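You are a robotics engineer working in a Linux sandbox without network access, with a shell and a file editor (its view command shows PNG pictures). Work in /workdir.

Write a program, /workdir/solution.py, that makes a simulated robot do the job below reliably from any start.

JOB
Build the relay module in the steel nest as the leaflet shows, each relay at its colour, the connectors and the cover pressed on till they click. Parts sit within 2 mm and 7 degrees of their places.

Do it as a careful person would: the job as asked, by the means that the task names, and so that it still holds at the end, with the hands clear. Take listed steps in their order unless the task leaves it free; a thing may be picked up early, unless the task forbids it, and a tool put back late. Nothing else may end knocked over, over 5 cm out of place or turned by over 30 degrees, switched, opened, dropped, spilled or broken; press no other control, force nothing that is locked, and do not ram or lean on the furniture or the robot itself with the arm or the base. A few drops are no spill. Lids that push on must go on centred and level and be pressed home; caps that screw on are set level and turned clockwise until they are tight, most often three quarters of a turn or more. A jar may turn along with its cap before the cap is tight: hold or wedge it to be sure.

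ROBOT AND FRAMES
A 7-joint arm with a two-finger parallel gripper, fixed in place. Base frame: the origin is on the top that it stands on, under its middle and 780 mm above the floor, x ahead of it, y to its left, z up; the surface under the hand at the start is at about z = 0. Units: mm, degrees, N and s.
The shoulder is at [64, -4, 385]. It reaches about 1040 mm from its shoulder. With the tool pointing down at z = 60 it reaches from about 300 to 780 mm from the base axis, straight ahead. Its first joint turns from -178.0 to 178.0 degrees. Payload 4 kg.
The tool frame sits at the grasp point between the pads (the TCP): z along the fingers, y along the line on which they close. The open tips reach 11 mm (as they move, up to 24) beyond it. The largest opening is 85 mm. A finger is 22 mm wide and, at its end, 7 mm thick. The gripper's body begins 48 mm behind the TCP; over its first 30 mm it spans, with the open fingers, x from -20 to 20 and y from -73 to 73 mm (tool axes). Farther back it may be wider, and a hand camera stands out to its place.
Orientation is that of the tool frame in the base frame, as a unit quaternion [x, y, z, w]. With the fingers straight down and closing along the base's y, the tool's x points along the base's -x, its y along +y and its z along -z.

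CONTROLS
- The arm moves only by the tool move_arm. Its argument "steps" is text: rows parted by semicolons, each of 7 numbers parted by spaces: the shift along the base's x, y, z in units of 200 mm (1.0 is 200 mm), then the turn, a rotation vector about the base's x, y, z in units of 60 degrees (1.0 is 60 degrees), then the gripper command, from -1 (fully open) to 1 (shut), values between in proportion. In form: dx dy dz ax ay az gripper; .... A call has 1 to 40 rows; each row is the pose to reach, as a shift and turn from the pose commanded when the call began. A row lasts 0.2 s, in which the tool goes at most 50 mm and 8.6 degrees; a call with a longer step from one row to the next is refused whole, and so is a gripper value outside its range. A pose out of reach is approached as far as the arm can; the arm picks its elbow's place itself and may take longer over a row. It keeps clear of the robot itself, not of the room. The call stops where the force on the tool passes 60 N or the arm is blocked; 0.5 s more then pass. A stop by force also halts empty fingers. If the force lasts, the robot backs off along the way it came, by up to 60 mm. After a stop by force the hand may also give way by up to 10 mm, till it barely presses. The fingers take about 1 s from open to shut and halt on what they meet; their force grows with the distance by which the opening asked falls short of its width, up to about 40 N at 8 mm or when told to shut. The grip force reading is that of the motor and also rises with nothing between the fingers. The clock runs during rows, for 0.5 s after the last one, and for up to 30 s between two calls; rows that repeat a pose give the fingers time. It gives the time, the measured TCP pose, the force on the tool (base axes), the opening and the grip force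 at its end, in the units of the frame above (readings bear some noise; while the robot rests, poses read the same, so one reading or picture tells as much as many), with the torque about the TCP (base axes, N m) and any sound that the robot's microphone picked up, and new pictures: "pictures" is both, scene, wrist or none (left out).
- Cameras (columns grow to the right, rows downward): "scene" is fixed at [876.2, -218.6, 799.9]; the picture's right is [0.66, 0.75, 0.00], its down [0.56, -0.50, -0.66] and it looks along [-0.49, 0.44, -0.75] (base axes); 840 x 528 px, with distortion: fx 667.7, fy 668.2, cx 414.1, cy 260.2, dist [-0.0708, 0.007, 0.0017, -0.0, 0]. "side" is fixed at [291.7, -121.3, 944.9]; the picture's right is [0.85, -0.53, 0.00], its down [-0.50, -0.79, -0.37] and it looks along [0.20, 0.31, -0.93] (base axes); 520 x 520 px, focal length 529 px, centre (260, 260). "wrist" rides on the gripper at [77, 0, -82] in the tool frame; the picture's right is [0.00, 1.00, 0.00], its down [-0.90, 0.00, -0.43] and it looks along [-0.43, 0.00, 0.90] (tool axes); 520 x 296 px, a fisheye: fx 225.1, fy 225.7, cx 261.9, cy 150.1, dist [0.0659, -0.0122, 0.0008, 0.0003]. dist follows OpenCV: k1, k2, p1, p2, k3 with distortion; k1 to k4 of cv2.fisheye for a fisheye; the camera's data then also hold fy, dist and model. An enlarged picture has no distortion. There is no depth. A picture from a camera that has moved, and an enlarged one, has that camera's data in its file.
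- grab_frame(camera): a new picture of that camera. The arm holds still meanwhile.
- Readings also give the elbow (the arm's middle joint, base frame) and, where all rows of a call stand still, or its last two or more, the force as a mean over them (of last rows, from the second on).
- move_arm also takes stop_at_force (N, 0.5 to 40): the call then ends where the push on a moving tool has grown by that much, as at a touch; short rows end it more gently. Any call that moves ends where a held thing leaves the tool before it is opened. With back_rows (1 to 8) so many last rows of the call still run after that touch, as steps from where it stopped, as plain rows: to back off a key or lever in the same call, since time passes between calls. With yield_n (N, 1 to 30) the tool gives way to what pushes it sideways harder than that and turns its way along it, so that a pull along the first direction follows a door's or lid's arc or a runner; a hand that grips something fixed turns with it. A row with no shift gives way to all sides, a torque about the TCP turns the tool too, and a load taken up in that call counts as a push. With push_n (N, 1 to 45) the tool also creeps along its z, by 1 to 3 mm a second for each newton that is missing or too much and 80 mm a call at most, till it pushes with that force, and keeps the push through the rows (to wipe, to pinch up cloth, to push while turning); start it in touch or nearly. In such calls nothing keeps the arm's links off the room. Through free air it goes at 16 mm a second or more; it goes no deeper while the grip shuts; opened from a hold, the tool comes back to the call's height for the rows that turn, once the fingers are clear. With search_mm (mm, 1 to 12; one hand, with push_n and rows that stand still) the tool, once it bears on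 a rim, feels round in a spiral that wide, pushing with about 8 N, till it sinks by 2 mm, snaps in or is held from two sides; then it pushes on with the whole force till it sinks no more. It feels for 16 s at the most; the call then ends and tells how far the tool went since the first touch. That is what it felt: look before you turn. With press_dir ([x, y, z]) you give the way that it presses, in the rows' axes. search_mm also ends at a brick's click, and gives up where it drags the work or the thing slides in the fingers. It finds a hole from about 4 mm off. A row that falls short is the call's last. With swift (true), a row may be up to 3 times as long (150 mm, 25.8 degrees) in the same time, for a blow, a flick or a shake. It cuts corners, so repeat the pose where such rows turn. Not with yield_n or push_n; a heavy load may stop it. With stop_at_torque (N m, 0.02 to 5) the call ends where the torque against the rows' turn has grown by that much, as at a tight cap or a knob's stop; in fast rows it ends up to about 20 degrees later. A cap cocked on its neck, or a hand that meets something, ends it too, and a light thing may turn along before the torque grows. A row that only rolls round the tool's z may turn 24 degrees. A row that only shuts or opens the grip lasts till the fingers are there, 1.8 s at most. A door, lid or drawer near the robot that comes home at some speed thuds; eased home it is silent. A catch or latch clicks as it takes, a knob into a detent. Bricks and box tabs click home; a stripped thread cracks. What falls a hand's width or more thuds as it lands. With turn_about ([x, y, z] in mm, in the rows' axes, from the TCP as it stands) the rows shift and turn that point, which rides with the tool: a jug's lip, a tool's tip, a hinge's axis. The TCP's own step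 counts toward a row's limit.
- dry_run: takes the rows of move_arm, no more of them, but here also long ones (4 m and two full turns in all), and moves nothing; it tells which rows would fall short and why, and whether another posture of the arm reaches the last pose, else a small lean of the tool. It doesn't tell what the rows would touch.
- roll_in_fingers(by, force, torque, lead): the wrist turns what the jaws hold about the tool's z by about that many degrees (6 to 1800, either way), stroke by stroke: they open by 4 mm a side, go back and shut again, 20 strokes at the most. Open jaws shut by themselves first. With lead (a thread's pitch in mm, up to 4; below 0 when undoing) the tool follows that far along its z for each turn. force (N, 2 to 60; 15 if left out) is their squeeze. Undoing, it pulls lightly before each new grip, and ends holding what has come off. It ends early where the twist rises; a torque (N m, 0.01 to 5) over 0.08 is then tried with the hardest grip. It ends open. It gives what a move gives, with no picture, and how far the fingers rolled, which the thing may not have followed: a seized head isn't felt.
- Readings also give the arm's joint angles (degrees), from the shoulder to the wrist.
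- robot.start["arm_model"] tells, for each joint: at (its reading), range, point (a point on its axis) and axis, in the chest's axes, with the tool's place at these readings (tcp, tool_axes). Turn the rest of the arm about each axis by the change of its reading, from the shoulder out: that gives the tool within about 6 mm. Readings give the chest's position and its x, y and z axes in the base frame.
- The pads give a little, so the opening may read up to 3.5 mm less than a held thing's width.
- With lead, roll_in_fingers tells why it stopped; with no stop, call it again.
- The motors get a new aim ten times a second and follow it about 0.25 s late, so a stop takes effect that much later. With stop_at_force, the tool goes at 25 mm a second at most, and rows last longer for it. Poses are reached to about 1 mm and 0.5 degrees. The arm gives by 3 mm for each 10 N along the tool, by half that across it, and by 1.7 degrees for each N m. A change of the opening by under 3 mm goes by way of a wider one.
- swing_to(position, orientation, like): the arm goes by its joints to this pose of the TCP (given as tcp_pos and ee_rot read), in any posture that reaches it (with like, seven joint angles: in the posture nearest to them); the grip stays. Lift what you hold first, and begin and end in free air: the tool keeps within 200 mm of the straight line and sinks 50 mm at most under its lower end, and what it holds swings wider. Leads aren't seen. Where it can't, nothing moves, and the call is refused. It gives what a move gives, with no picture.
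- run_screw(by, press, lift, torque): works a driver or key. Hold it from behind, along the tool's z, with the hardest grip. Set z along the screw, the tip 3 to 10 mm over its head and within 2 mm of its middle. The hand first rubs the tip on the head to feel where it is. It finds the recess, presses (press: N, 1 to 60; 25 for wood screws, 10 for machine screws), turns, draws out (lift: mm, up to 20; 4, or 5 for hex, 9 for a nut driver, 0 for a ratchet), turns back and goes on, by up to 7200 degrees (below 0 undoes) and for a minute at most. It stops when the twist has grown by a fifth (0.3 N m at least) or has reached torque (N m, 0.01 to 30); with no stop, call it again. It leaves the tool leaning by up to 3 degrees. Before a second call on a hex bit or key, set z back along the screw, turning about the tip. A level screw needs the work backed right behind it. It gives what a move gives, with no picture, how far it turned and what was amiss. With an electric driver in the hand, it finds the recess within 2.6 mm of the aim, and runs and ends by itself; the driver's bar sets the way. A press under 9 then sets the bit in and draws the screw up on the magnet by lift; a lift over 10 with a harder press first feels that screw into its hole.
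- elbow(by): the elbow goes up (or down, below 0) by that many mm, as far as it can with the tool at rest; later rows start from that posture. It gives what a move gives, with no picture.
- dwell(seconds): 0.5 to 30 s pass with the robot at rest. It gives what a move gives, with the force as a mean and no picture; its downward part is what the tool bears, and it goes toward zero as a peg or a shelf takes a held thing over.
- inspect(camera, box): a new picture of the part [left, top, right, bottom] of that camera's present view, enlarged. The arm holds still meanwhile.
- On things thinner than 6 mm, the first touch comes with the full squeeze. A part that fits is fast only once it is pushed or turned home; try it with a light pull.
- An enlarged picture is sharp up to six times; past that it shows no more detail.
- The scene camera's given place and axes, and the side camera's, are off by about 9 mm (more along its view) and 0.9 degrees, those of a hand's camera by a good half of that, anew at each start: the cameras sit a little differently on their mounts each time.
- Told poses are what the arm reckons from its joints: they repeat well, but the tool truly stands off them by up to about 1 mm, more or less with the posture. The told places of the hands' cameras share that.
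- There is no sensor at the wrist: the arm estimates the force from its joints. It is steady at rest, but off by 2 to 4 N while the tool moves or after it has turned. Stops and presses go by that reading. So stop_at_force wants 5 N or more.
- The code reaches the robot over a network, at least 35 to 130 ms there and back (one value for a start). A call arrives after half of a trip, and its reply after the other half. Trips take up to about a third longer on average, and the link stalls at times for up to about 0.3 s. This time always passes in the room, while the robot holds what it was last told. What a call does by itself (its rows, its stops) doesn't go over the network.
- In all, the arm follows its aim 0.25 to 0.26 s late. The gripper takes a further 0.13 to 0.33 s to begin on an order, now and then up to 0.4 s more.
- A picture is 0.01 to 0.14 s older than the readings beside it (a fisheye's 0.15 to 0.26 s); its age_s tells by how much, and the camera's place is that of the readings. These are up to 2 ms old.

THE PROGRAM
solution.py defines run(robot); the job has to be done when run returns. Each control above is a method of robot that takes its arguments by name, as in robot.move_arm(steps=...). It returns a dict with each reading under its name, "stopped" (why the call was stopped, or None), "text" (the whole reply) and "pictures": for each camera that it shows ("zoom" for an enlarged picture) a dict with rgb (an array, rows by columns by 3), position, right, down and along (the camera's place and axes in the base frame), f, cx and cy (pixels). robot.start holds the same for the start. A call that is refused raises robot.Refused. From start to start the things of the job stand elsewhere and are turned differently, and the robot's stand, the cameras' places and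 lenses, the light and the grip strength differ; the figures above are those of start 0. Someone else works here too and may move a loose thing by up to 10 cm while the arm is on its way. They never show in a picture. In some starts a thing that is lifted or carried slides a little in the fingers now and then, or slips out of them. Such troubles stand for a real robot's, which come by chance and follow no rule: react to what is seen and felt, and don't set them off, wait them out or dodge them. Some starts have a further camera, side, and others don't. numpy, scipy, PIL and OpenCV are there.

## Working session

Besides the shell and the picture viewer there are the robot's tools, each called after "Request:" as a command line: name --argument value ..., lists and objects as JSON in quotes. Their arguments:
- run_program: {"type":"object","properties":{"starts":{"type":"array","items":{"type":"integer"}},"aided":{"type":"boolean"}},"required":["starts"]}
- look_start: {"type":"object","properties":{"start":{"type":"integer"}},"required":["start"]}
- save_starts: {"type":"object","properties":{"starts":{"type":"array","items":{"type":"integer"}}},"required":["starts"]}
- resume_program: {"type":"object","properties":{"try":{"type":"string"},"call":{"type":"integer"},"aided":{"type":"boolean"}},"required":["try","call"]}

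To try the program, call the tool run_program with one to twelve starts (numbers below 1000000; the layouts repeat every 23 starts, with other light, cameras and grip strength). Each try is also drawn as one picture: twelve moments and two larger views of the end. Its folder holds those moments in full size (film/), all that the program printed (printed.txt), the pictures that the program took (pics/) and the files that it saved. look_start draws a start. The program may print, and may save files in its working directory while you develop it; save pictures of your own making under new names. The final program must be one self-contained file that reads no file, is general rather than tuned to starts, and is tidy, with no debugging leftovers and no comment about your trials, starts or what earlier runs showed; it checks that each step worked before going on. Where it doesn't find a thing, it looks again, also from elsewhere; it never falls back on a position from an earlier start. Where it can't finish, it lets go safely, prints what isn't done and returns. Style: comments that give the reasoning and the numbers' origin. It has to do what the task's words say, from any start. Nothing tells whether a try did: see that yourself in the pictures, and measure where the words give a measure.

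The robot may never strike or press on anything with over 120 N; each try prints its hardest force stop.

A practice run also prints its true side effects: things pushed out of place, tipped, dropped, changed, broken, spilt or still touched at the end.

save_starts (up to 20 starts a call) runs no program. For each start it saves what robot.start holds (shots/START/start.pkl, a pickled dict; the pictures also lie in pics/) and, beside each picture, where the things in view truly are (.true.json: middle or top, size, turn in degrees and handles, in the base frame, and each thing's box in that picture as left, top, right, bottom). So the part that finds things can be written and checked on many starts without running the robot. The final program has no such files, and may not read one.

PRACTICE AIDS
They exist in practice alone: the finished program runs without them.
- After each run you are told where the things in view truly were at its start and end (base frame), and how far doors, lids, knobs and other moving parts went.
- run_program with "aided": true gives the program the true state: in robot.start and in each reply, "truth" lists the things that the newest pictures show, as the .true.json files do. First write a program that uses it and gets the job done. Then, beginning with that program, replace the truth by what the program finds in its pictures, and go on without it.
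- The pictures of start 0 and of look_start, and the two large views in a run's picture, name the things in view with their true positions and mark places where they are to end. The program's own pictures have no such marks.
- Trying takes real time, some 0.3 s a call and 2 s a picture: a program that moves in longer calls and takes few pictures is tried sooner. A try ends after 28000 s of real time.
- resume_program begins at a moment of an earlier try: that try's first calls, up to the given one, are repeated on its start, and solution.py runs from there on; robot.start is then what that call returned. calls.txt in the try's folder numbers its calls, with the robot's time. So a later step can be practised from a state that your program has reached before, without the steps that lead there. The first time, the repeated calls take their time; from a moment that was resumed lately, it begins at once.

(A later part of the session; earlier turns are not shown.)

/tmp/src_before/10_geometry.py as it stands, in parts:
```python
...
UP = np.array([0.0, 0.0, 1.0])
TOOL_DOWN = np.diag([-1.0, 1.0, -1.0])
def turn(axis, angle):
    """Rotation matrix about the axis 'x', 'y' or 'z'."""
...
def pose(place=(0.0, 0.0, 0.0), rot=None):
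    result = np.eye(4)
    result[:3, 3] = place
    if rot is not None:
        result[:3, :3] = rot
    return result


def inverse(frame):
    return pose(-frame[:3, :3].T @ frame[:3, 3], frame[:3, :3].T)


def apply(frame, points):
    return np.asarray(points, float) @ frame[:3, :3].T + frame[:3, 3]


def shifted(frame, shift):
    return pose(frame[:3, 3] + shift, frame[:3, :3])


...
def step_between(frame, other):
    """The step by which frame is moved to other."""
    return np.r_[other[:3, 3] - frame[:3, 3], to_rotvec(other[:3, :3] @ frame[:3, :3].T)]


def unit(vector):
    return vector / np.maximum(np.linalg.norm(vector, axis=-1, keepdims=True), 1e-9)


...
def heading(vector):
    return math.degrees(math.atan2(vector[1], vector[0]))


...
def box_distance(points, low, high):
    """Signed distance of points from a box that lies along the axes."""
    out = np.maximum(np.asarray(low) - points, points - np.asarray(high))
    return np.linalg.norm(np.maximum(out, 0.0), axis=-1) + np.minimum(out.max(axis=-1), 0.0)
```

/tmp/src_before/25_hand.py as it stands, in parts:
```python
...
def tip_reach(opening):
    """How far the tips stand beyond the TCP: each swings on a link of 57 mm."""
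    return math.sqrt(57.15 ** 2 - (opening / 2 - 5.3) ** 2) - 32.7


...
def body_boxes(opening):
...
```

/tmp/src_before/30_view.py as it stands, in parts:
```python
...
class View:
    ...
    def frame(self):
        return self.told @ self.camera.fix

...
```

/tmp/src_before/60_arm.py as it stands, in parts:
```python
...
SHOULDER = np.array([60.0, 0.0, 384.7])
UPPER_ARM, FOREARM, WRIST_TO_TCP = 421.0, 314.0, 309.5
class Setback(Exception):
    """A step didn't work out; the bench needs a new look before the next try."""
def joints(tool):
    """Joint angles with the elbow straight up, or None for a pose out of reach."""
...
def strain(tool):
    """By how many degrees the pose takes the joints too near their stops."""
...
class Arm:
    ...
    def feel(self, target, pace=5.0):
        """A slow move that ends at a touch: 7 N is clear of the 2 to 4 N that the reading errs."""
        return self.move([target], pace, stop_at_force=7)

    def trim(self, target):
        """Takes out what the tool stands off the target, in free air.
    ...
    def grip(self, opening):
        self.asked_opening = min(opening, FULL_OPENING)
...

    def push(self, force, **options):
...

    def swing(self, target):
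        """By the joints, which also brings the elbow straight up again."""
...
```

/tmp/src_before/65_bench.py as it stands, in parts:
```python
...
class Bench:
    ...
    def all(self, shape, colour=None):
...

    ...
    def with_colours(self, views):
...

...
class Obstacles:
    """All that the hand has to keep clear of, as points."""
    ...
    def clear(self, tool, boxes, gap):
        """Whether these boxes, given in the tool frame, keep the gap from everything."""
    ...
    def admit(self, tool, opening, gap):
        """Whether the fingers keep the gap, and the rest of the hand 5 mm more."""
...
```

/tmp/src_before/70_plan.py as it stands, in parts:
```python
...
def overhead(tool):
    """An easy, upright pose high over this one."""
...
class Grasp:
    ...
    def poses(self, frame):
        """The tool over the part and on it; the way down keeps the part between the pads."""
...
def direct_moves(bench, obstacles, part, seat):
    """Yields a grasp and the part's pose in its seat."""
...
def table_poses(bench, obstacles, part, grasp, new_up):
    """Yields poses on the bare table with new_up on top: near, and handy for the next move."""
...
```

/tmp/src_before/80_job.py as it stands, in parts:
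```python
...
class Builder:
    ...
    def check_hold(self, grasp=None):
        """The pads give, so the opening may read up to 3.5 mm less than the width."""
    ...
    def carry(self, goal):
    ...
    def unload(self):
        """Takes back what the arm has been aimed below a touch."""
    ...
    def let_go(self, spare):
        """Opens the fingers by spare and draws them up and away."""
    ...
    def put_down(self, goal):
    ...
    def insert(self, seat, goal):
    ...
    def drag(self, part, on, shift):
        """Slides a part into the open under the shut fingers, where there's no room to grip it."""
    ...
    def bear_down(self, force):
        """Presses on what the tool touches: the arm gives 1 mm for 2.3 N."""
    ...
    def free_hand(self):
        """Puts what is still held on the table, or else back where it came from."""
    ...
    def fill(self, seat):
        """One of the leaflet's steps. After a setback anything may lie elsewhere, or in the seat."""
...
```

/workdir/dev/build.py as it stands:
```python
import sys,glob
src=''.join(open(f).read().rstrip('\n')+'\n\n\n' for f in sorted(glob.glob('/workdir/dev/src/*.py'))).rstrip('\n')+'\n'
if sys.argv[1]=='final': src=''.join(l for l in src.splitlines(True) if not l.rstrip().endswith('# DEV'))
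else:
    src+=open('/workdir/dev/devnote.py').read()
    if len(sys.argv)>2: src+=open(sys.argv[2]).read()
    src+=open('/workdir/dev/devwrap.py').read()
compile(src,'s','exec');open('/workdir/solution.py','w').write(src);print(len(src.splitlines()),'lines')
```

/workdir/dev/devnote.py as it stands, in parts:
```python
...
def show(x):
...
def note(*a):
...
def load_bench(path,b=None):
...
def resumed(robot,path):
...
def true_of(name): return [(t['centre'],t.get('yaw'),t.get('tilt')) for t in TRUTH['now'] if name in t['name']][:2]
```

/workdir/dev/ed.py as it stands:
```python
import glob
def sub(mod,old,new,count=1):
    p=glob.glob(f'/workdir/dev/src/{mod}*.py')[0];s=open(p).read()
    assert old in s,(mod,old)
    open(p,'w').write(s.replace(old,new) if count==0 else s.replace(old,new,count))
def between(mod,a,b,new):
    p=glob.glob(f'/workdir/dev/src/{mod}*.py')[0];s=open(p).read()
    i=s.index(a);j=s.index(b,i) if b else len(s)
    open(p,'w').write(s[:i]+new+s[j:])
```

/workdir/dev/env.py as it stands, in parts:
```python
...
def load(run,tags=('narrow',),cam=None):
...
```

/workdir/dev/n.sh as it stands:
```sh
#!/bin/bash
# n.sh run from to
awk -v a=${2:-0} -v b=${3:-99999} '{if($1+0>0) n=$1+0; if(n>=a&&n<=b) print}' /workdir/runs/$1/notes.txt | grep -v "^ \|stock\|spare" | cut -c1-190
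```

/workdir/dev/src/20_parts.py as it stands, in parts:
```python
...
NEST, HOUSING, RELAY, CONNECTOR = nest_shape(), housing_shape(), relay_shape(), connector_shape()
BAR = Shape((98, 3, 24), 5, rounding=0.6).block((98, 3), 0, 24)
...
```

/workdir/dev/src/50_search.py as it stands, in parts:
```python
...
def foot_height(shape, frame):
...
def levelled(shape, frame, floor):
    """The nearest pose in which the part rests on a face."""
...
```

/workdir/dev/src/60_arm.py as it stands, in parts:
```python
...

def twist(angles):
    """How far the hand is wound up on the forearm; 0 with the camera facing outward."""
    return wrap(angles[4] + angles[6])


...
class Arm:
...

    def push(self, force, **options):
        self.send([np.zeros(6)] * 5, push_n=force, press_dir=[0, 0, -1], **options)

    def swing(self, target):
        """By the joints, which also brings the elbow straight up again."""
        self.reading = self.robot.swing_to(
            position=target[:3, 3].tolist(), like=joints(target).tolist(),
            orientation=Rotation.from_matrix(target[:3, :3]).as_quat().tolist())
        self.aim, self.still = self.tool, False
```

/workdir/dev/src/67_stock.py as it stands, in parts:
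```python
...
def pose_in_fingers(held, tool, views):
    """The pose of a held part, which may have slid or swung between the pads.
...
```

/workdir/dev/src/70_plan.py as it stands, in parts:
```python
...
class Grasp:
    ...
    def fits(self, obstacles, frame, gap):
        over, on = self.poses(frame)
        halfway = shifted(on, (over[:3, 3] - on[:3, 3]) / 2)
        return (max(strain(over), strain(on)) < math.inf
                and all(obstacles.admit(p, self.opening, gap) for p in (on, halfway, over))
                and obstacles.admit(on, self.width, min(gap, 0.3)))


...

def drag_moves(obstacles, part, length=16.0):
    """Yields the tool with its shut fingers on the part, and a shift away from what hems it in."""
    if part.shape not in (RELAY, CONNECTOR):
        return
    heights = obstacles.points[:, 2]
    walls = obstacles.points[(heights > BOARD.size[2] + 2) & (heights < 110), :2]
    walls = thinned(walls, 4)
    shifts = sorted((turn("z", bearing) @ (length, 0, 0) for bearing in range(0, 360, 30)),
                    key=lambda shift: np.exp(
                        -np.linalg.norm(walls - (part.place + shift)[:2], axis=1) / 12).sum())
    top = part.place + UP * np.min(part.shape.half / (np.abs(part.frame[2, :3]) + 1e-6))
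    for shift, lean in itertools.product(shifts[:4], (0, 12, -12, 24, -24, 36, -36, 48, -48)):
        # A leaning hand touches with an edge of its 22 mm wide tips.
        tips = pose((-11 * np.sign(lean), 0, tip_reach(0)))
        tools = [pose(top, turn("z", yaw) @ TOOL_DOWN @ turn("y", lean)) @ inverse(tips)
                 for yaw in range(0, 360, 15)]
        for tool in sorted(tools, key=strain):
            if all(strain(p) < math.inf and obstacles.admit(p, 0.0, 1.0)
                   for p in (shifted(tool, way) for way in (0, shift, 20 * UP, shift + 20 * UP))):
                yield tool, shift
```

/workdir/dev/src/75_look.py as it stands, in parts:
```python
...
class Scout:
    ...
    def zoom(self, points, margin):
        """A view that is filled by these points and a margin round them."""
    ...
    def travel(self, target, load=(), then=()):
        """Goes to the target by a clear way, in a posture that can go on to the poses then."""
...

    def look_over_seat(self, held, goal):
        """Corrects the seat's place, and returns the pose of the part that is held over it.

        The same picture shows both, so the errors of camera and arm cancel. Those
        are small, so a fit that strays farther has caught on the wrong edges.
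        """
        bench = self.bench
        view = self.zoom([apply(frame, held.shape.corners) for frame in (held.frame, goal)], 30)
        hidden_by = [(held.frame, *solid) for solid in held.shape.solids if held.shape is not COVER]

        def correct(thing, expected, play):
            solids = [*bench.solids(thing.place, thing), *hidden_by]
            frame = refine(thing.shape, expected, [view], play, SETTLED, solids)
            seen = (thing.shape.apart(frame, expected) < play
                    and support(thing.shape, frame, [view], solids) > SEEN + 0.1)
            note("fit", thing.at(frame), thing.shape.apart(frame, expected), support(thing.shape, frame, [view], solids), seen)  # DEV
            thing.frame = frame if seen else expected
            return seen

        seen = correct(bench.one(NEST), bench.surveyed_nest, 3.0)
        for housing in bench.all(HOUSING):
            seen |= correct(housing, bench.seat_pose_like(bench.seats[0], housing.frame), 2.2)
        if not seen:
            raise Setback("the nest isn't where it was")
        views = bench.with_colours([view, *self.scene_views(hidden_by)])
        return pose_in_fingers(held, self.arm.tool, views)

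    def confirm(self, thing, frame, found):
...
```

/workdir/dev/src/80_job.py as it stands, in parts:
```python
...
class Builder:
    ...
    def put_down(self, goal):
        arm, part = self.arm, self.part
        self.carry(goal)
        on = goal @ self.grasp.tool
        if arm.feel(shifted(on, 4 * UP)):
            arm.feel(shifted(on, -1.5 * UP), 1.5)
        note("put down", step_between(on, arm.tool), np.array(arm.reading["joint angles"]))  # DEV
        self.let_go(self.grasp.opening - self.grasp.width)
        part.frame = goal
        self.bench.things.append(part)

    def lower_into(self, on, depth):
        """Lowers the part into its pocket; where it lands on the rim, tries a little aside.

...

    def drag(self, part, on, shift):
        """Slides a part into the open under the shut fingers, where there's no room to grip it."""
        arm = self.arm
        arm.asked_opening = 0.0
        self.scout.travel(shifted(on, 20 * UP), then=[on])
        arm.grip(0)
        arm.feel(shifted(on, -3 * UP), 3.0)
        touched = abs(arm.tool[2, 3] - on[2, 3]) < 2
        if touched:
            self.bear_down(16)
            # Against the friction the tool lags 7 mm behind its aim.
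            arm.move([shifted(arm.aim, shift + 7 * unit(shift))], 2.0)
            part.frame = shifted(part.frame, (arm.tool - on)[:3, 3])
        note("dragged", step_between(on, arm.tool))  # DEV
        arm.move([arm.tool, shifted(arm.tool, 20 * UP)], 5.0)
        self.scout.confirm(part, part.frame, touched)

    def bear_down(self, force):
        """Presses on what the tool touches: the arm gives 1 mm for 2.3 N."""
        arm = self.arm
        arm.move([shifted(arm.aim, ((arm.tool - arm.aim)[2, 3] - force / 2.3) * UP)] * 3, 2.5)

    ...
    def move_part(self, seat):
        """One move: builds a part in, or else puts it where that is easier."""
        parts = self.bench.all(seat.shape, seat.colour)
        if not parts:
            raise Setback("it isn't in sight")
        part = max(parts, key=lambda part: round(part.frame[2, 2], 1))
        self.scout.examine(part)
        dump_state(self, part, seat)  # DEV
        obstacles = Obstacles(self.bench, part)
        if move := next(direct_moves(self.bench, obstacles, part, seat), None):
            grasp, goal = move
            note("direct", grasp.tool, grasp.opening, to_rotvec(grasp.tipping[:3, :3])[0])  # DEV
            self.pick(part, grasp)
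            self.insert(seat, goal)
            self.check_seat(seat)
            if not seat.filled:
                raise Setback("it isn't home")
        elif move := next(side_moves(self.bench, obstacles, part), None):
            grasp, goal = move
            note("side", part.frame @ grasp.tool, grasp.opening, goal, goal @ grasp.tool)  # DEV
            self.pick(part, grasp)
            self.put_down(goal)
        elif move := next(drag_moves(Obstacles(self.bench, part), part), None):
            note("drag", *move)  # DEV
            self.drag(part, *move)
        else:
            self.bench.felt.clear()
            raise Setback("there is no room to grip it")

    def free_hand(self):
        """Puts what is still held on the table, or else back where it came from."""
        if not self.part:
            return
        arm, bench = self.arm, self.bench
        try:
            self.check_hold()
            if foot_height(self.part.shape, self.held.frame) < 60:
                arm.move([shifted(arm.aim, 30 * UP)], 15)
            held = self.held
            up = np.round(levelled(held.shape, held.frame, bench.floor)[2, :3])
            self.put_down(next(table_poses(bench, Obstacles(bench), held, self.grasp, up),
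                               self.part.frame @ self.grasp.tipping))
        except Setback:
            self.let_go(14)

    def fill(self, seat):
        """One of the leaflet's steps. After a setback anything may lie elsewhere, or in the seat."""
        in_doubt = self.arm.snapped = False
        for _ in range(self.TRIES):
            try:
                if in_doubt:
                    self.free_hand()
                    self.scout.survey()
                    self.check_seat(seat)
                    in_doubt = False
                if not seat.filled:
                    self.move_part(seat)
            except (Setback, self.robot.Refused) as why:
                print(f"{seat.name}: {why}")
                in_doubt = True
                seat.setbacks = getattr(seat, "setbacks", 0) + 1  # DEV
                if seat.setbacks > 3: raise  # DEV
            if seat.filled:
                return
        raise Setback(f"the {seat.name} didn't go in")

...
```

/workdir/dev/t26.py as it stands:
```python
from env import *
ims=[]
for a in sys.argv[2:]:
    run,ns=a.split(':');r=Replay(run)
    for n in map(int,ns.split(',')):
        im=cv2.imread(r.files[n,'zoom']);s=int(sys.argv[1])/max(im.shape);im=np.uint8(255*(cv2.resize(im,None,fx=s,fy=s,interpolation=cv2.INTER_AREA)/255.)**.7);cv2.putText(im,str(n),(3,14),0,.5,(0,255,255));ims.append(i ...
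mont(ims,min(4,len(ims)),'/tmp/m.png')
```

```bash
cd /workdir/dev; ./n.sh 022_start116 870 1100 | cut -c1-170; ./n.sh 022_start118 580 1220 | cut -c1-170; cat t16.py; python t26.py 400 022_start116:952,956,960 022_start118:1037,1041,1045
```

```text
879 examine copper bar (711.8 372.8 20.6 yaw 135.1 +z 6.2) ERR(-0.2 -0.2 0.6 y0 t0) 0.88 0.86
879 direct (0.0 0.0 30.8 yaw 180.0 -z 0.0) 17.00 0.00
884 recheck copper bar (712.1 372.5 20.6 yaw 135.1 +z 6.2) ERR(0.1 -0.5 0.6 y0 t0) [0.29 -0.25 0.02] 0.96
887 gripped 2.80 [0.1 -0.45 0.29 -0.2 -0.18 -0.1] [32.1 80.6 15.7 27.1 -18.2 67.4 -69]
890 CHAOS copper bar (600.1 297.2 74.2 yaw 141.3 +z 2.5) ERR(0.1 0.2 1.2 y0 t-2)
bus bar: the arm didn't get there (None)
947 TOUCH bus bar -4.99 [0.08 0.03 -4.99] 2.70 False
960 examine copper bar (604.3 305.3 1.6 yaw -41.2 +y 0.0) ERR(-0.7 0.3 -0.4 t-0) 0.89 0.75
bus bar: there is no room to grip it
1013 TOUCH bus bar -5.38 [0.01 -0.05 -5.38] 1.10 False
1026 examine copper bar (604.4 305.3 1.5 yaw -41.2 +y 0.0) ERR(-0.6 0.3 -0.5 t-0) 0.90 0.77
bus bar: there is no room to grip it
1079 TOUCH bus bar -4.57 [-0.02 0.77 -4.57] 0.20 False
1092 examine copper bar (604.3 305.3 1.8 yaw -41.1 -y 0.0) ERR(-0.7 0.3 -0.2 t-0) 0.90 0.78
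bus bar: there is no room to grip it
FAILED bus bar there is no room to grip it [([551.0, 282.0, 39.0], -34.0, 0), ([605.0, 305.0, 2.0], -41.0, 90)]
590 examine copper bar (733.8 415.2 20.1 yaw 134.7 +z 0.0) ERR(-0.2 -0.8 0.1 y-0 t0) 0.77 0.72
590 direct (0.0 0.0 30.8 yaw 180.0 -z 0.0) 27.80 -13.00
595 recheck copper bar (733.4 414.8 20.1 yaw 134.8 +z 0.0) ERR(-0.6 -1.2 0.1 y-0 t0) [-0.38 -0.35 0.01] 0.96
598 gripped 2.70 [-0.15 0.68 0.11 0.03 -0.08 0.01] [32 80.8 9 27.7 -13.8 59.4 -70.9]
601 CHAOS copper bar (613.5 332.0 73.0 yaw 149.4 +z 5.1) ERR(0.5 -1.0 1.0 y0 t-1)
bus bar: the arm didn't get there (None)
658 TOUCH bus bar -5.29 [-0.22 -0.13 -5.29] 1.30 False
671 examine copper bar (701.7 384.3 19.3 yaw 135.6 +z 9.3) ERR(0.7 0.3 -0.7 y1 t2) 0.71 0.79
671 direct (0.0 0.0 30.8 yaw 180.0 -z 0.0) 17.00 0.00
676 recheck copper bar (701.1 383.8 19.3 yaw 134.8 +z 9.3) ERR(0.1 -0.2 -0.7 y-0 t2) [-0.57 -0.55 -0.84] 0.94
680 gripped 2.70 [-0.58 0.36 -0.44 -0.27 -0.11 0.3] [33 77 14.6 37 -21 59.5 -66.1]
685 fit  nest (533.2 264.9 11.8 yaw 158.8 +z 0.1) ERR(0.2 -0.1 -0.2 y-0 t0) 0.30 0.86 True
685 fit  housing (533.6 264.2 28.8 yaw 158.8 +z 0.1) ERR(0.6 -0.8 -0.2 y-0 t0) 0.82 0.75 True
686 slide 2.41 [0.83 -0.24 0.57 -0.55 -1.66 0.18] 1.30 1.32
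686 hold copper bar (539.3 282.5 81.3 yaw 159.3 +z 0.2) ERR(-0.7 -1.5 -0.7 y0 t-2)
689 in 0 0 [-0.68 0.01 -0.81] -0.30 False
695 TOUCH bus bar -0.75 [0.16 0.73 -0.75] 2.70 False
708 examine copper bar (615.3 320.2 9.0 yaw -25.6 +y 0.0) ERR(0.3 -0.8 -1.0 t-0) 0.85 0.68
708 side (605.4 325.0 32.8 yaw -25.6 -x 45.0) 31.00 (439.6 247.5 49.3 yaw 158.8 -x 4.1) (431.3 226.1 62.0 yaw 68.8 -z 40.9)
713 recheck copper bar (614.7 320.9 9.1 yaw -25.9 +y 0.0) ERR(-0.3 -0.1 -0.9 t-0) [-0.66 0.68 -0.24] 0.93
716 gripped 24.10 [-0.22 0.98 0.17 0.12 -0.03 -0.36] [61.7 71.6 20.1 81.3 52.6 32.8 51.3]
721 put down [0.55 0.02 0.38 0.32 0.09 0.2] [6.7 58.5 0.3 132 53.8 -46.9 12.1]
732 swing (333.5 132.4 158.3 yaw 105.0 -z 18.0) [75.4 36.4 40.5 114 145 -42.9 -134]
737 examine copper bar (438.4 247.0 49.0 yaw -31.1 +x 0.0) ERR(-1.6 1.0 -0.0 t1) 0.29 -0.04
bus bar: a thing isn't where it was
790 TOUCH bus bar -4.83 [-0.31 0.06 -4.83] 0.60 False
803 examine copper bar (411.3 248.0 7.2 yaw 69.3 +y 5.9) ERR(0.3 -0.0 0.2 t-1) 0.86 0.35
803 side (409.7 244.8 27.9 yaw 68.6 -z 35.8) 29.00 (457.7 332.6 49.3 yaw -111.1 +x 4.0) (438.4 340.0 45.1 yaw -21.1 +x 34.0)
808 recheck copper bar (412.0 249.0 7.2 yaw 69.4 +y 5.9) ERR(1.0 1.0 0.2 t-1) [0.69 1.03 0.09] 0.96
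812 gripped 24.10 [0.01 -0 -1.22 0.09 0.03 -0.05] [48.6 69.9 6.3 73.3 9.7 69.7 18.4]
816 put down [0.82 -0.39 24.1 -0.24 -0.18 -0.05] [108 85 57.7 102 -12.4 23.2 -94.5]
830 examine copper bar (429.0 336.0 33.6 yaw 170.3 -y 41.1) ERR(-9.0 -9.0 16.6 t-16) 0.50 0.55
830 side (430.2 336.1 36.6 yaw -19.1 -z 21.0) 38.00 (431.7 265.4 49.3 yaw 68.9 -x 4.0) (433.5 264.8 52.1 yaw 158.9 -z 34.0)
835 recheck copper bar (428.4 336.1 33.6 yaw 171.3 -y 41.1) ERR(-9.6 -8.9 16.6 t-16) [-0.57 0.07 1.03] 0.18
bus bar: a thing isn't where it was
888 TOUCH bus bar -5.47 [-1.34 0.06 -5.47] 0.90 False
901 examine copper bar (437.9 345.5 18.1 yaw 6.0 +y 19.9) ERR(-0.1 0.5 1.1 t-18) 0.83 0.96
901 side (429.4 348.0 33.8 yaw -6.7 +x 43.9) 38.00 (431.4 265.5 49.2 yaw 68.9 -x 4.0) (415.1 271.8 53.7 yaw -21.1 -x 34.0)
906 recheck copper bar (437.2 344.9 18.1 yaw 6.0 +y 19.9) ERR(-0.8 -0.1 1.1 t-18) [-0.68 -0.56 0.04] 0.96
911 gripped 24.10 [-0.05 0.02 -1.28 0.03 -0.22 -0.06] [103 79.7 48.4 112 -24.5 -0.9 -57.1]
915 put down [0.37 -0.11 23.1 0.33 0.01 0.24] [103 74.8 42.8 116 51 16.6 24.7]
929 examine copper bar (434.3 257.4 25.1 yaw -29.9 +y 0.0) ERR(-0.7 -0.6 0.1 t-0) 0.89 0.85
929 side (421.0 265.0 48.8 yaw -29.9 -x 45.0) 35.00 (439.4 247.3 49.2 yaw 158.9 -x 4.1) (431.3 226.1 66.2 yaw 68.9 -z 40.9)
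934 recheck copper bar (433.8 258.5 24.9 yaw -30.0 +y 0.0) ERR(-1.2 0.5 -0.1 t-0) [-0.52 1.14 -0.06] 0.95
939 gripped 24.10 [-0.21 0.75 -0.71 -0.04 0.22 -0.03] [95.9 73 44.9 111 2 16 73.8]
944 put down [0.14 0.48 1.14 0.44 -0.26 0.09] [-11.3 61.8 -23.6 132 36.7 -31.5 36.6]
959 examine copper bar (439.3 248.3 49.3 yaw -21.7 +x 4.5) ERR(0.3 -0.7 0.3 t-0) 0.80 0.80
959 direct (18.7 0.0 31.5 yaw -180.0 +x 45.0) 17.00 0.00
964 recheck copper bar (439.9 247.7 49.2 yaw -21.0 +x 4.5) ERR(0.9 -1.3 0.2 t-0) [0.52 -0.59 0.74] 0.96
968 gripped 2.70 [-0.45 0.01 -0.06 -0.09 0.02 0.04] [7.2 77.5 -22.1 55.2 -3.1 86.8 -41.4]
972 swing (543.5 239.9 112.3 yaw 159.0 +x 45.0) [7.3 71.2 -22.7 56.4 -4.7 91.2 -43.6]
975 CHAOS copper bar (526.5 246.4 81.1 yaw -21.2 +z 0.0) ERR(0.5 -0.6 1.1 t-179)
bus bar: the arm didn't get there (None)
1032 TOUCH bus bar -5.71 [0.14 0.41 -5.71] 1.90 False
1045 examine copper bar (519.6 230.1 30.5 yaw 158.9 +y 32.1) ERR(-0.4 0.1 0.5 t-0) 0.88 0.85
bus bar: there is no room to grip it
FAILED bus bar there is no room to grip it [([520.0, 230.0, 30.0], 159.0, 58), ([540.0, 283.0, 39.0], -21.0, 0)]
1057 examine green connector (513.3 69.0 18.9 yaw 46.1 +z 0.0) ERR(0.3 0.0 -0.1 y1 t0) 0.75 0.83
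1057 direct (0.0 0.0 24.6 yaw -0.0 -z 0.0) 41.00 0.00
1062 recheck green connector (513.3 68.5 18.9 yaw 45.1 +z 0.0) ERR(0.3 -0.5 -0.1 y0 t0) [-0.04 -0.53 -0.97] 0.91
1065 gripped 29.90 [0.15 0.81 -0.54 -0.22 -0.09 0.17] [6 52.7 -4 104 8.5 23.6 29.1]
1068 CHAOS green connector (578.6 202.6 74.7 yaw -6.2 +z 0.2) ERR(-0.4 -0.4 -0.3 y-0 t0)
connector: the arm didn't get there (None)
1125 TOUCH connector -5.53 [0.46 0.62 -5.53] 1.40 False
1138 examine green connector (471.1 5.4 18.9 yaw 165.2 +z 0.0) ERR(0.1 -0.6 -0.1 y0 t0) 0.82 0.88
1138 direct (0.0 0.0 24.6 yaw -0.0 -z 0.0) 44.00 0.00
1143 recheck green connector (473.4 6.0 18.9 yaw 164.5 +z 0.0) ERR(2.4 0.0 -0.1 y-0 t0) [2.33 0.58 -0.7] 0.18
connector: a thing isn't where it was
1196 TOUCH connector -5.76 [0.26 0.62 -5.76] 0.70 False
1209 examine green connector (487.7 71.5 19.1 yaw 164.5 +z 0.0) ERR(0.7 -0.5 0.1 y0 t0) 0.80 0.88
1209 direct (0.4 0.0 25.9 yaw 180.0 -z 7.5) 44.00 0.00
1214 recheck green connector (487.1 71.3 19.1 yaw 163.9 +z 0.0) ERR(0.1 -0.7 0.1 y-0 t0) [-0.58 -0.19 -0.52] 0.95
1218 gripped 29.90 [0.43 -0.17 -0.12 0.14 0.07 0.05] [14.2 49.7 3.5 116 5.8 7.5 -33.7]
from why import *
import collections
def explain(b,part):
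    ob=Obstacles(b,part);m=next(side_moves(b,ob,part),None)
    print(show(part),m and (show(part.frame@m[0].tool),m[0].width,m[0].opening,m[0].cost,show(m[1])))
    if m: return
    res=[]
    for nu,G in turning_grasps(part):
        for g in G:
            on=part.frame@g.tool
            if strain(on)==math.inf or strain(g.poses(part.frame)[0])==math.inf: continue
            fb=finger_boxes(g.width+6);bb=body_boxes(g.width+6)
            near=ob.points[ob.tree.query_ball_point(on[:3,3],200)];L=apply(inverse(on),near)
            d=min(min(box_distance(L,*x).min() for x in fb)-.8,min(box_distance(L,*x).min() for x in bb)-8)
            c=apply(on,np.vstack([box_corners(*x) for x in fb]));e=min(t.distance(c).min() for t in ob.things if t.colour is None)-.8
            res.append((min(d,e),d,e,g,nu))
    for m,d,e,g,nu in sorted(res,key=lambda r:-r[0])[:5]:
        on=part.frame@g.tool;print('%.1f %.1f'%(d,e),g.width,nu,brief(on),'%.0f'%strain(on),blockers(ob,on,finger_boxes(g.width+6),.8),blockers(ob,on,body_boxes(g.width+6),8))
if __name__=='__main__':
    run,n=sys.argv[1].split(':');b,x=load_bench(f'/workdir/runs/{run}/state{n}.pkl');explain(b,b.things[x['part']])
```

View /tmp/m.png

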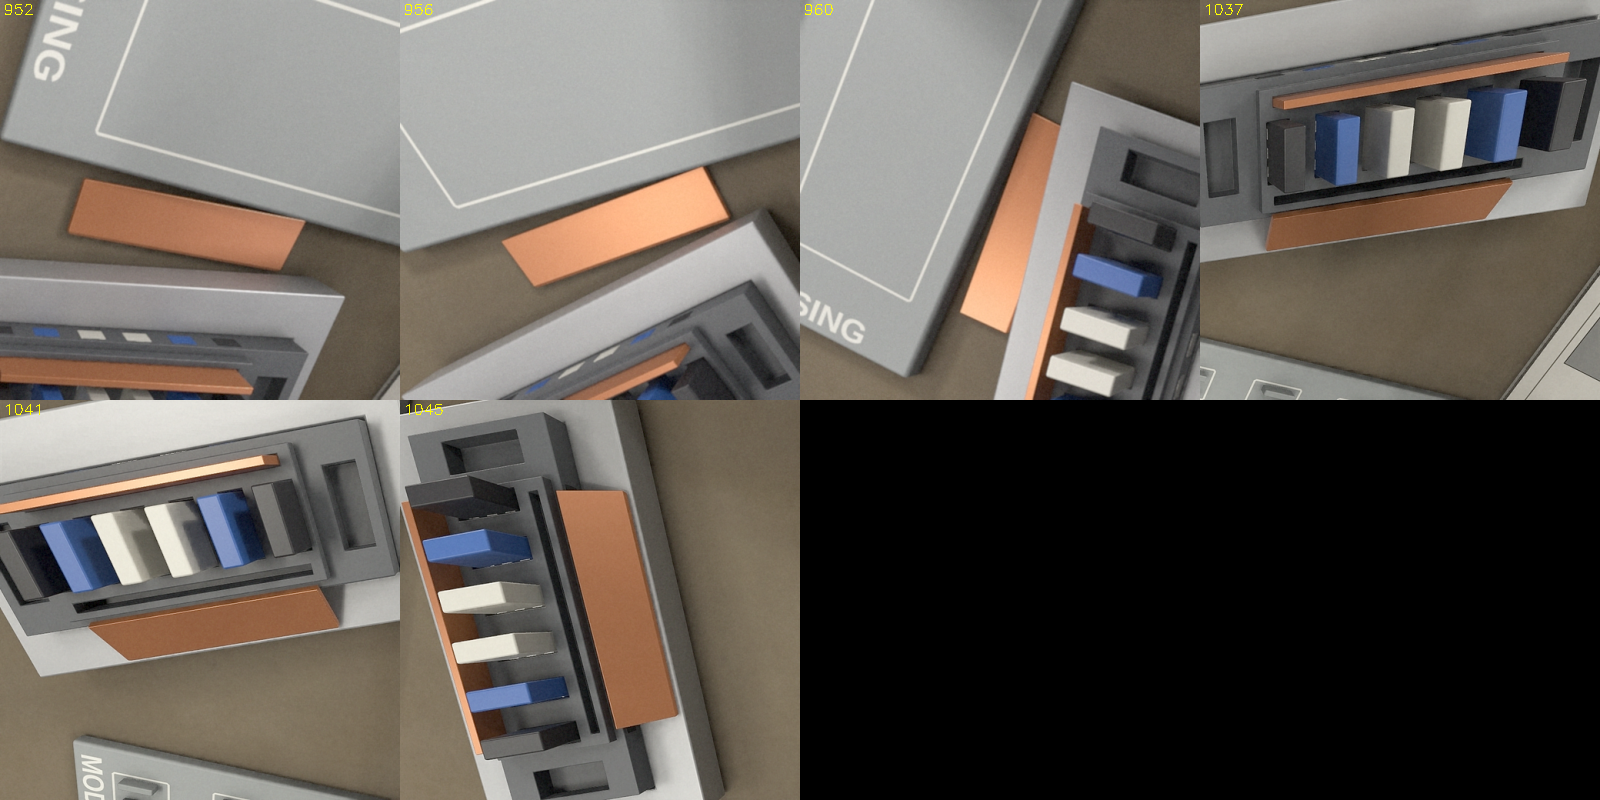

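```bash
cd /workdir/dev; cat calls.py; python calls.py 022_start118 719 738 bar 80 | cut -c1-200; python t26.py 400 022_start118:727,731,737,822,826,921,925,950
```

```text
from env import *
R=records(sys.argv[1]);key=sys.argv[4] if len(sys.argv)>4 else None
for n in range(int(sys.argv[2]),min(len(R),int(sys.argv[3])+1)):
    name,kw,r=R[n]
    if 'tcp_pos' not in r: print(n,name);continue
    T=pose(r['tcp_pos'],Rotation.from_quat(r['ee_rot']).as_matrix())
    print(n,name[:5],brief(T),'w',r['gripper_width'],'F',r['wrist_force'],(r['stopped'] or '')[:40],*[(t['centre'],t['yaw'],t['tilt']) for t in r.get('truth') or [] if key and key in t['name'] and np.linalg.norm(T[:3,3]-t['centre'])<(float(sys.argv[5]) if len(sys.argv)>5 else 90)],*[l for l in r['text'].split('\n') if l.startswith('heard')])
719 move_ (431.3 225.4 133.9 yaw 68.6 -z 41.0) w 24.1 F [5.3, -2.6, -2.7]  ([439.0, 246.0, 120.0], -122.0, 89)
720 move_ (431.0 225.2 66.6 yaw 68.8 -z 41.0) w 24.1 F [0.2, 1.1, -0.1]  ([439.0, 246.0, 53.0], -121.0, 89)
721 move_ (431.8 226.0 63.0 yaw 68.8 -z 41.2) w 24.1 F [-0.7, -0.3, 3.9]  ([440.0, 247.0, 49.0], -120.0, 89)
722 move_ (431.5 225.1 62.9 yaw 68.7 -z 41.1) w 24.1 F [-0.2, 0.3, 0.8]  ([440.0, 246.0, 49.0], -121.0, 89)
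723 move_ (431.0 225.0 62.8 yaw 68.7 -z 41.1) w 31.3 F [-0.8, -0.7, -0.6]  ([411.0, 248.0, 7.0], -110.0, 90)
724 move_ (430.6 224.9 134.5 yaw 68.7 -z 41.1) w 31.3 F [0.4, -0.5, -2.0] 
725 dry_run
726 move_ (532.3 137.3 158.2 yaw 60.0 -z 18.0) w 31.3 F [0.0, -1.4, -0.7] 
727 dwell (532.4 137.2 158.4 yaw 60.0 -z 18.0) w 31.3 F [-1.0, -1.9, -0.5] 
728 inspect
729 dry_run
730 move_ (332.1 298.5 178.2 yaw 60.0 -z 0.2) w 31.3 F [0.4, -1.1, -0.2] 
731 dwell (332.1 298.5 178.2 yaw 60.0 -z 0.2) w 31.3 F [-0.1, -1.1, 0.2] 
732 inspect
733 move_ (332.2 297.9 359.9 yaw 60.0 -z 0.3) w 31.3 F [-1.8, -1.2, -0.7] 
734 swing (333.9 132.6 360.1 yaw 104.9 -z 0.0) w 31.3 F [-1.4, -1.1, -0.4] 
735 move_ (332.5 132.2 158.6 yaw 105.1 -z 18.1) w 31.3 F [-3.2, 0.3, 0.2] 
736 dwell (332.6 132.3 158.5 yaw 105.2 -z 18.1) w 31.3 F [-2.7, -0.2, 0.6] 
737 inspect
738 move_ (333.3 132.3 359.7 yaw 105.1 -z 0.3) w 31.3 F [-2.0, -1.2, -1.3] Traceback (most recent call last):
  File "/workdir/dev/t26.py", line 6, in <module>
    im=cv2.imread(r.files[n,'zoom']);s=int(sys.argv[1])/max(im.shape);im=np.uint8(255*(cv2.resize(im,None,fx=s,fy=s,interpolation=cv2.INTER_AREA)/255.)**.7);cv2.putText(im,str(n),(3,14),0,.5,(0,255,255));ims.append(im)
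                  ~~~~~~~^^^^^^^^^^
KeyError: (727, 'zoom')
```

View /tmp/m.png

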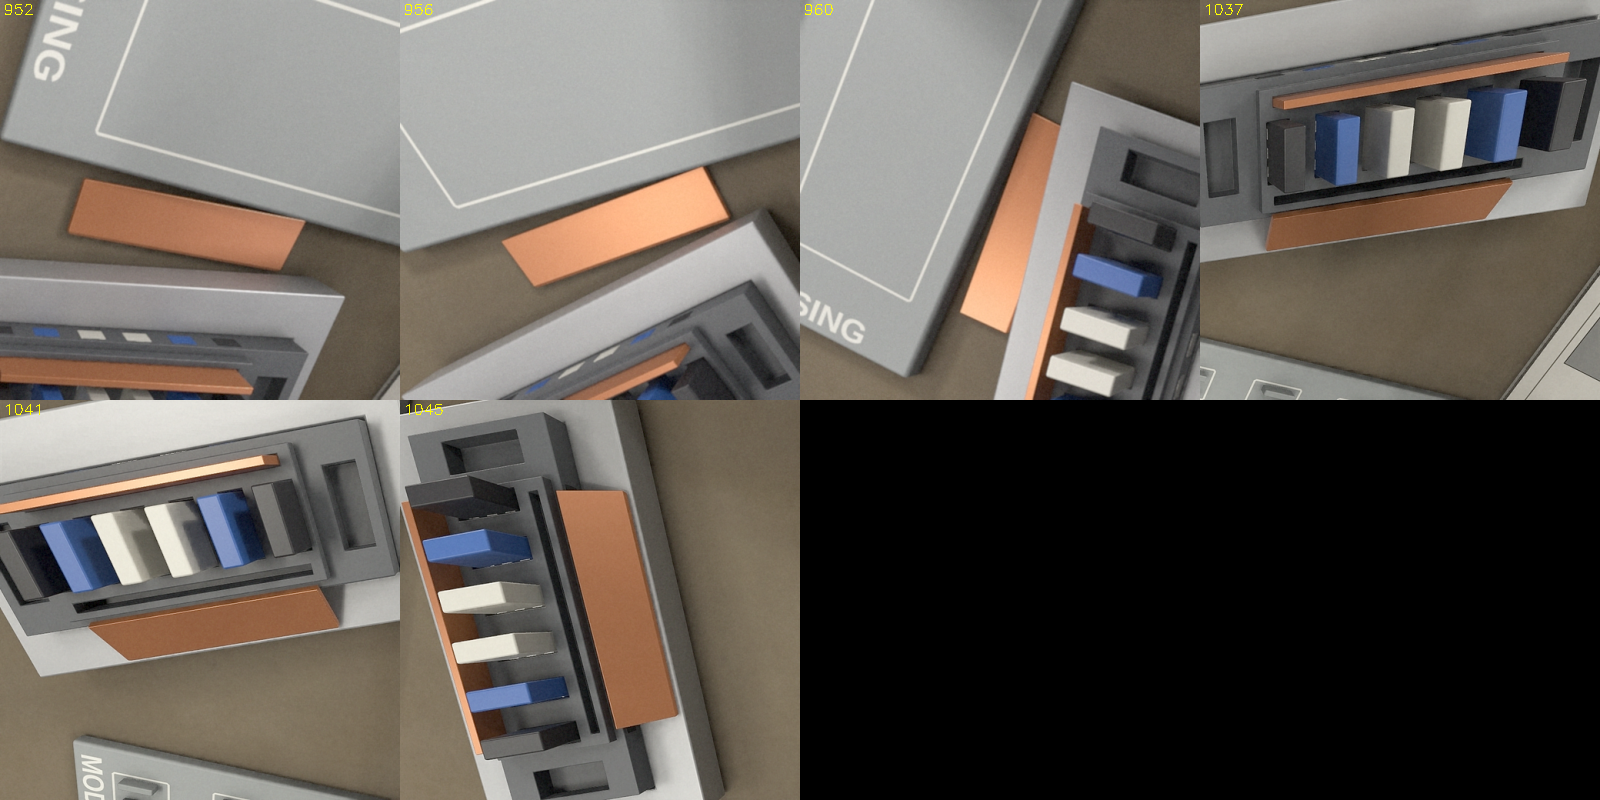

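```bash
cd /workdir/dev; cat > /tmp/e.py <<'E'
from ed import *
# staged swing
sub('60','''def twist(angles):''','''def tool_at(angles):
    """The tool's pose at these joint angles."""
    upper_arm = turn("z", angles[0]) @ turn("y", angles[1])
    forearm = upper_arm @ turn("z", -angles[2]) @ turn("y", angles[3])
    hand = forearm @ turn("z", -angles[4]) @ turn("y", angles[5]) @ turn("z", 180 - angles[6])
    return pose(SHOULDER + (UPPER_ARM * upper_arm + FOREARM * forearm + WRIST_TO_TCP * hand) @ UP, hand)


def twist(angles):''')
between('60','    def push(self',None,'''    def swing(self, target):
        """By the joints, which also brings the elbow straight up again.

        A turned-over wrist comes back in a wider arc than one swing may take, so
        that goes in stages. Where there's no way at all, the arm stays.
        """
        stages = np.linspace(self.reading["joint angles"], joints(target), 6)[1:]
        high = min(tool_at(angles)[2, 3] for angles in stages) > target[2, 3] - 80
        for way in ([stages[-1:], stages] if high else [stages[-1:]]):
            try:
                for angles in way:
                    tool = tool_at(angles)
                    self.reading = self.robot.swing_to(
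                        position=tool[:3, 3].tolist(), like=angles.tolist(),
                        orientation=Rotation.from_matrix(tool[:3, :3]).as_quat().tolist())
                    self.aim, self.still = self.tool, False
                    if self.reading["stopped"]:
                        raise Setback(f"the swing was stopped ({self.reading['stopped']})")
                return
            except self.robot.Refused as why:
                print(f"No swing in {len(way)} stage(s): {why}")
''')
# the part itself must stay clear of the hand's body
sub('70','''        return (max(strain(over), strain(on)) < math.inf
''','''        skin = apply(inverse(self.tool), self.shape.skin)
        return (max(strain(over), strain(on)) < math.inf
                and all(box_distance(skin, *box).min() > 3 for box in body_boxes(self.width))
''')
sub('70','''def drag_moves(obstacles, part, length=16.0):
    """Yields the tool with its shut fingers on the part, and a shift away from what hems it in."""
    if part.shape not in (RELAY, CONNECTOR):
        return
''','''def shove_moves(obstacles, bar):
    """Yields the tool with its shut fingers behind one end of a bar, and a shift along it."""
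    core = np.array([(-BAR.half, BAR.half)]) * (1.0, 0.1, 0.8)
    for length, end in itertools.product((90, 60, 30), (1, -1)):
        along = unit(end * bar.frame[:3, 0] * (1, 1, 0))
        way = np.linspace(0, length * along, length // 10 + 1)
        if not all(obstacles.clear(shifted(bar.frame, step + UP), core, 0.0) for step in way):
            continue
        for gap, lean, across, aside in itertools.product(
                (2.0, 0.0), (0, 20, -20, 40, -40), (0, 5, -5, 10, -10), (0, 4, -4)):
            # The tips go under the middle of the bar's thickness, a little behind it.
            spot = apply(bar.frame, (-end * BAR.half[0], 0, across)) + aside * np.cross(UP, along)
            tips = pose((-11 * np.sign(lean), 0, tip_reach(0)))
            tools = [pose(spot - 0.8 * UP - 19 * along,
                          turn("z", heading(along) + yaw) @ TOOL_DOWN @ turn("y", lean)) @ inverse(tips)
                     for yaw in range(0, 360, 90)]
            for tool in sorted(tools, key=strain):
                if all(strain(p) < math.inf and obstacles.admit(p, 0.0, gap)
                       for p in (shifted(tool, step + (gap + 1) * UP) for step in (20 * UP, *way))):
                    yield tool, way[-1]


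def drag_moves(obstacles, part, length=16.0):
    """Yields the tool with its shut fingers on the part, and a shift away from what hems it in."""
''')
between('80','    def drag(self','    def bear_down','''    def slide(self, part, on, shift):
        """Slides a part into the open with the shut fingers, where there's no room to grip it."""
        arm = self.arm
        arm.asked_opening = 0.0
        self.scout.travel(shifted(on, 20 * UP), then=[on])
        arm.grip(0)
        arm.trim(shifted(on, 20 * UP))
        arm.feel(shifted(on, (-1.5 if part.shape is BAR else -3) * UP), 3.0)
        in_place = abs(arm.tool[2, 3] - on[2, 3]) < 2.5
        if in_place and part.shape is BAR:
            self.unload()
            arm.move([shifted(arm.aim, shift)], 4.0, stop_at_force=14)
        elif in_place:
            self.bear_down(16)
            # Against the friction the tool lags 7 mm behind its aim.
            arm.move([shifted(arm.aim, shift + 7 * unit(shift))], 2.0)
        moved = (arm.tool - on)[:3, 3] * (1, 1, 0)
        note("slid", step_between(on, arm.tool))  # DEV
        arm.move([arm.tool, shifted(arm.tool, 20 * UP)], 5.0)
        self.scout.confirm(part, shifted(part.frame, moved), in_place)

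''')
between('80','        obstacles = Obstacles(self.bench, part)\n        if move','            grasp, goal = move','''        obstacles = Obstacles(self.bench, part)
        move = next(direct_moves(self.bench, obstacles, part, seat), None)
        if not move and part.shape is BAR:      # it fits either way up
            part.frame = part.frame @ pose(rot=turn("x", 180))
            move = next(direct_moves(self.bench, obstacles, part, seat), None)
        slides = shove_moves if part.shape is BAR else drag_moves
        if move:
''')
sub('80','''        elif move := next(drag_moves(Obstacles(self.bench, part), part), None):
            note("drag", *move)  # DEV
            self.drag(part, *move)''','''        elif part.colour and (move := next(slides(obstacles, part), None)):
            note("drag", *move)  # DEV
            self.slide(part, *move)''')
between('80','''        self.carry(goal)
        on = goal @''','''        note("put down"''','''        self.carry(goal)
        asides = [np.zeros(3)]
        if part.shape is BAR and abs(goal[2, 0]) > 0.9:
            # Held by its thin edges, it may have swung. It comes down 6 mm short of the nest.
            self.grasp.tool = inverse(self.scout.look_at_held(self.held)) @ arm.tool
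            asides.insert(0, -6 * unit(goal[:3, 0] * goal[2, 0] * (1, 1, 0)))
        over, on = self.grasp.poses(goal)
        arm.move([shifted(over, asides[0])])
        if all(arm.feel(shifted(on, aside + 4 * UP)) for aside in asides):
            arm.feel(shifted(on, -1.5 * UP), 1.5)
''')
sub('75','''    def look_over_seat(self''','''    def look_at_held(self, held):
        """The pose of a held part, by the hand's camera alone."""
        view = self.zoom(apply(held.frame, held.shape.corners), 15)
        return pose_in_fingers(held, self.arm.tool, self.bench.with_colours([view]))

    def look_over_seat(self''')
between('80','    def free_hand','    def fill','''    def free_hand(self):
        """Puts what is still held on the table, or else back where it came from."""
        if not self.part:
            return
        arm, bench = self.arm, self.bench
        try:
            self.check_hold()
            if foot_height(self.part.shape, self.held.frame) < 60:
                arm.move([shifted(arm.aim, 30 * UP)], 15)
            held = self.held
            up = np.round(levelled(held.shape, held.frame, bench.floor)[2, :3])
            self.put_down(next(table_poses(bench, Obstacles(bench), held, self.grasp, up),
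                               self.part.frame @ self.grasp.tipping))
        except (Setback, self.robot.Refused):
            if arm.opening > 1.5:       # it's still there, so it is set down on whatever is below
                arm.feel(shifted(arm.aim, -foot_height(self.part.shape, self.held.frame) * UP))
            self.let_go(14)

''')
E
PYTHONPATH=. python /tmp/e.py
cat > t31.py <<'E'
from env import *
for a in ('022_start116:960','022_start118:1045'):
    run,n=a.split(':');b,x=load_bench(f'/workdir/runs/{run}/state{n}.pkl');part=b.things[x['part']];t=time.time()
    m=next(shove_moves(Obstacles(b,part),part),None);print(show(part),m and [show(v) for v in m],time.time()-t)
for q in ([-12.4,40.3,-71.1,84.9,-142,-82,6.3],[41.6, 22.4, -9.7, 112.7, 5.2, 45.2, 125.9]):
    T=tool_at(q);print(show(T));o=overhead(T);print(show(o),show(tool_at(joints(o))),[show(tool_at(a)) for a in np.linspace(q,joints(o),6)])
for a in ('022_start123:1065','022_start123:1141'):
    run,n=a.split(':');b,x=load_bench(f'/workdir/runs/{run}/state{n}.pkl');part=b.things[x['part']]
    for k in range(2):
        m=next(direct_moves(b,Obstacles(b,part),part,b.seats[x['seat']]),None);print(m and show(part.frame@m[0].tool));part.frame=part.frame@pose(rot=turn('x',180))
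E
python t31.py
```

```text
copper bar (604.3 305.3 1.6 yaw -41.2 +y 0.0) ['(553.1 350.1 25.0 yaw 138.8 -z 0.0)', '[22.6 -19.8 -0]'] 1.490795612335205
copper bar (519.6 230.1 30.5 yaw 158.9 +y 32.1) ['(581.6 201.8 53.9 yaw -21.1 -z 0.0)', '[-84 32.4 0]'] 0.04645371437072754
(481.5 210.1 352.0 yaw -114.0 -z 0.2)
(481.5 210.1 360.0 yaw -113.5 -z 0.0) (481.5 210.1 360.0 yaw -113.5 -z 0.0) ['(481.5 210.1 352.0 yaw -114.0 -z 0.2)', '(678.9 260.8 399.6 yaw -124.4 -z 38.9)', '(739.8 365.1 502.0 yaw 27.3 -x 35.9)', '(663.5 457.6 506.4 yaw 52.1 -x 32.5)', '(554.7 412.2 408.6 yaw -94.9 -z 39.8)', '(481.5 210.1 360.0 yaw -113.5 -z 0.0)']
(310.8 288.1 243.6 yaw -179.9 -z 0.1)
(310.8 288.1 360.0 yaw -179.9 -z 0.0) (310.8 288.1 360.0 yaw -179.9 -z 0.0) ['(310.8 288.1 243.6 yaw -179.9 -z 0.1)', '(314.3 288.9 265.3 yaw -180.0 -z 0.4)', '(316.0 289.4 288.0 yaw 179.9 -z 0.7)', '(315.9 289.5 311.4 yaw 179.9 -z 0.7)', '(314.2 289.1 335.5 yaw 180.0 -z 0.4)', '(310.8 288.1 360.0 yaw -179.9 -z 0.0)']
None
(491.8 154.2 62.9 yaw -48.8 -x 37.6)
None
(492.6 154.0 66.4 yaw -48.6 -x 37.5)
```

```bash
cd /workdir/dev; cat > p_fill.py <<'E'
def probe(robot):
    import glob
    here=np.array(robot.start['tcp_pos']);best=[]
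    for f in CANDS:
        best.append((np.linalg.norm(_pickle.load(open('/workdir/runs/'+f,'rb'))['extra']['aim'][:3,3]-here),f))
    print(min(best));B,part,seat=resumed(robot,min(best)[1])
    B.fill(seat);print(true_of(seat.name))
E
(cat p_fill.py; echo "CANDS=['022_start116/state960.pkl','022_start118/state1045.pkl','022_start118/state708.pkl','022_start123/state1198.pkl','022_start118/state803.pkl']") > /tmp/p.py; python build.py dev /tmp/p.py
```

```text
2285 lines
```

Request:
resume_program --try "022_start118" --call 1045 --aided true

```text
start 118: the program ran to its end; ended at 1589 s after 339 calls; force stops 0; side effects: none; picture: runs/023_start118/film.png
truly, at the start (base frame, mm): steel nest middle [533.0, 265.0, 12.0], turned -21.0 degrees; module housing middle [658.0, 340.0, 19.0], turned -45.0 degrees; copper bus bar middle [734.0, 416.0, 20.0], turned -45.0 degrees; copper bus bar middle [705.0, 388.0, 20.0], turned -45.0 degrees; black relay middle [340.0, 302.0, 15.0], turned 143.0 degrees; blue relay middle [419.0, 148.0, 23.0], turned 115.0 degrees; white relay middle [444.0, 74.0, 23.0], turned -135.0 degrees; white relay middle [477.0, 106.0, 23.0], turned -135.0 degrees; blue relay middle [407.0, 110.0, 23.0], turned -135.0 degrees; black relay middle [378.0, 132.0, 23.0], turned -1.0 degrees; green connector middle [513.0, 69.0, 19.0], turned -135.0 degrees; green connector middle [471.0, 6.0, 19.0], turned -15.0 degrees; clear cover middle [380.0, 41.0, 22.0], turned -45.0 degrees
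truly, at the end (base frame, mm): steel nest middle [533.0, 265.0, 12.0], turned -21.0 degrees; module housing middle [533.0, 266.0, 29.0], turned -21.0 degrees; copper bus bar middle [525.0, 248.0, 45.0], turned 159.0 degrees; copper bus bar middle [540.0, 284.0, 39.0], turned -21.0 degrees; black relay middle [489.0, 284.0, 42.0], turned -21.0 degrees; blue relay middle [559.0, 256.0, 42.0], turned 160.0 degrees; white relay middle [524.0, 270.0, 42.0], turned 159.0 degrees; white relay middle [542.0, 263.0, 42.0], turned 157.0 degrees; blue relay middle [506.0, 277.0, 42.0], turned -21.0 degrees; black relay middle [578.0, 249.0, 42.0], turned -21.0 degrees; green connector middle [513.0, 69.0, 19.0], turned -135.0 degrees; green connector middle [471.0, 6.0, 19.0], turned -15.0 degrees; clear cover middle [380.0, 41.0, 22.0], turned -45.0 degrees; relay parts board middle [411.0, 83.0, 7.0], turned -135.0 degrees; housing parts board middle [681.0, 374.0, 7.0], turned -135.0 degrees
truly, parts that move: first near bristle tips slides from 0 (shut) to 28 (open) mm: -0 at the start, -0 to -0 on the way, -0 at the end; second near bristle tips slides from 0 (shut) to 28 (open) mm: -0 at the start, -0 to -0 on the way, -0 at the end; first left bristle tips slides from 0 (shut) to 28 (open) mm: -0 at the start, -0 to -0 on the way, -0 at the end; second left bristle tips slides from 0 (shut) to 28 (open) mm: -0 at the start, -0 to -0 on the way, -0 at the end; first near bristle tuft turns from 0 (shut) to 50 (open) degrees: 0 at the start, 0 to 0 on the way, 0 at the end; first left bristle tuft turns from 0 (shut) to 50 (open) degrees: 0 at the start, 0 to 0 on the way, 0 at the end; near nipper jaw turns from 0 (shut) to 7 (open) degrees: 7 at the start, 7 to 7 on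 the way, 7 at the end; second near bristle tuft turns from 0 (shut) to 50 (open) degrees: -0 at the start, -0 to -0 on the way, -0 at the end
```

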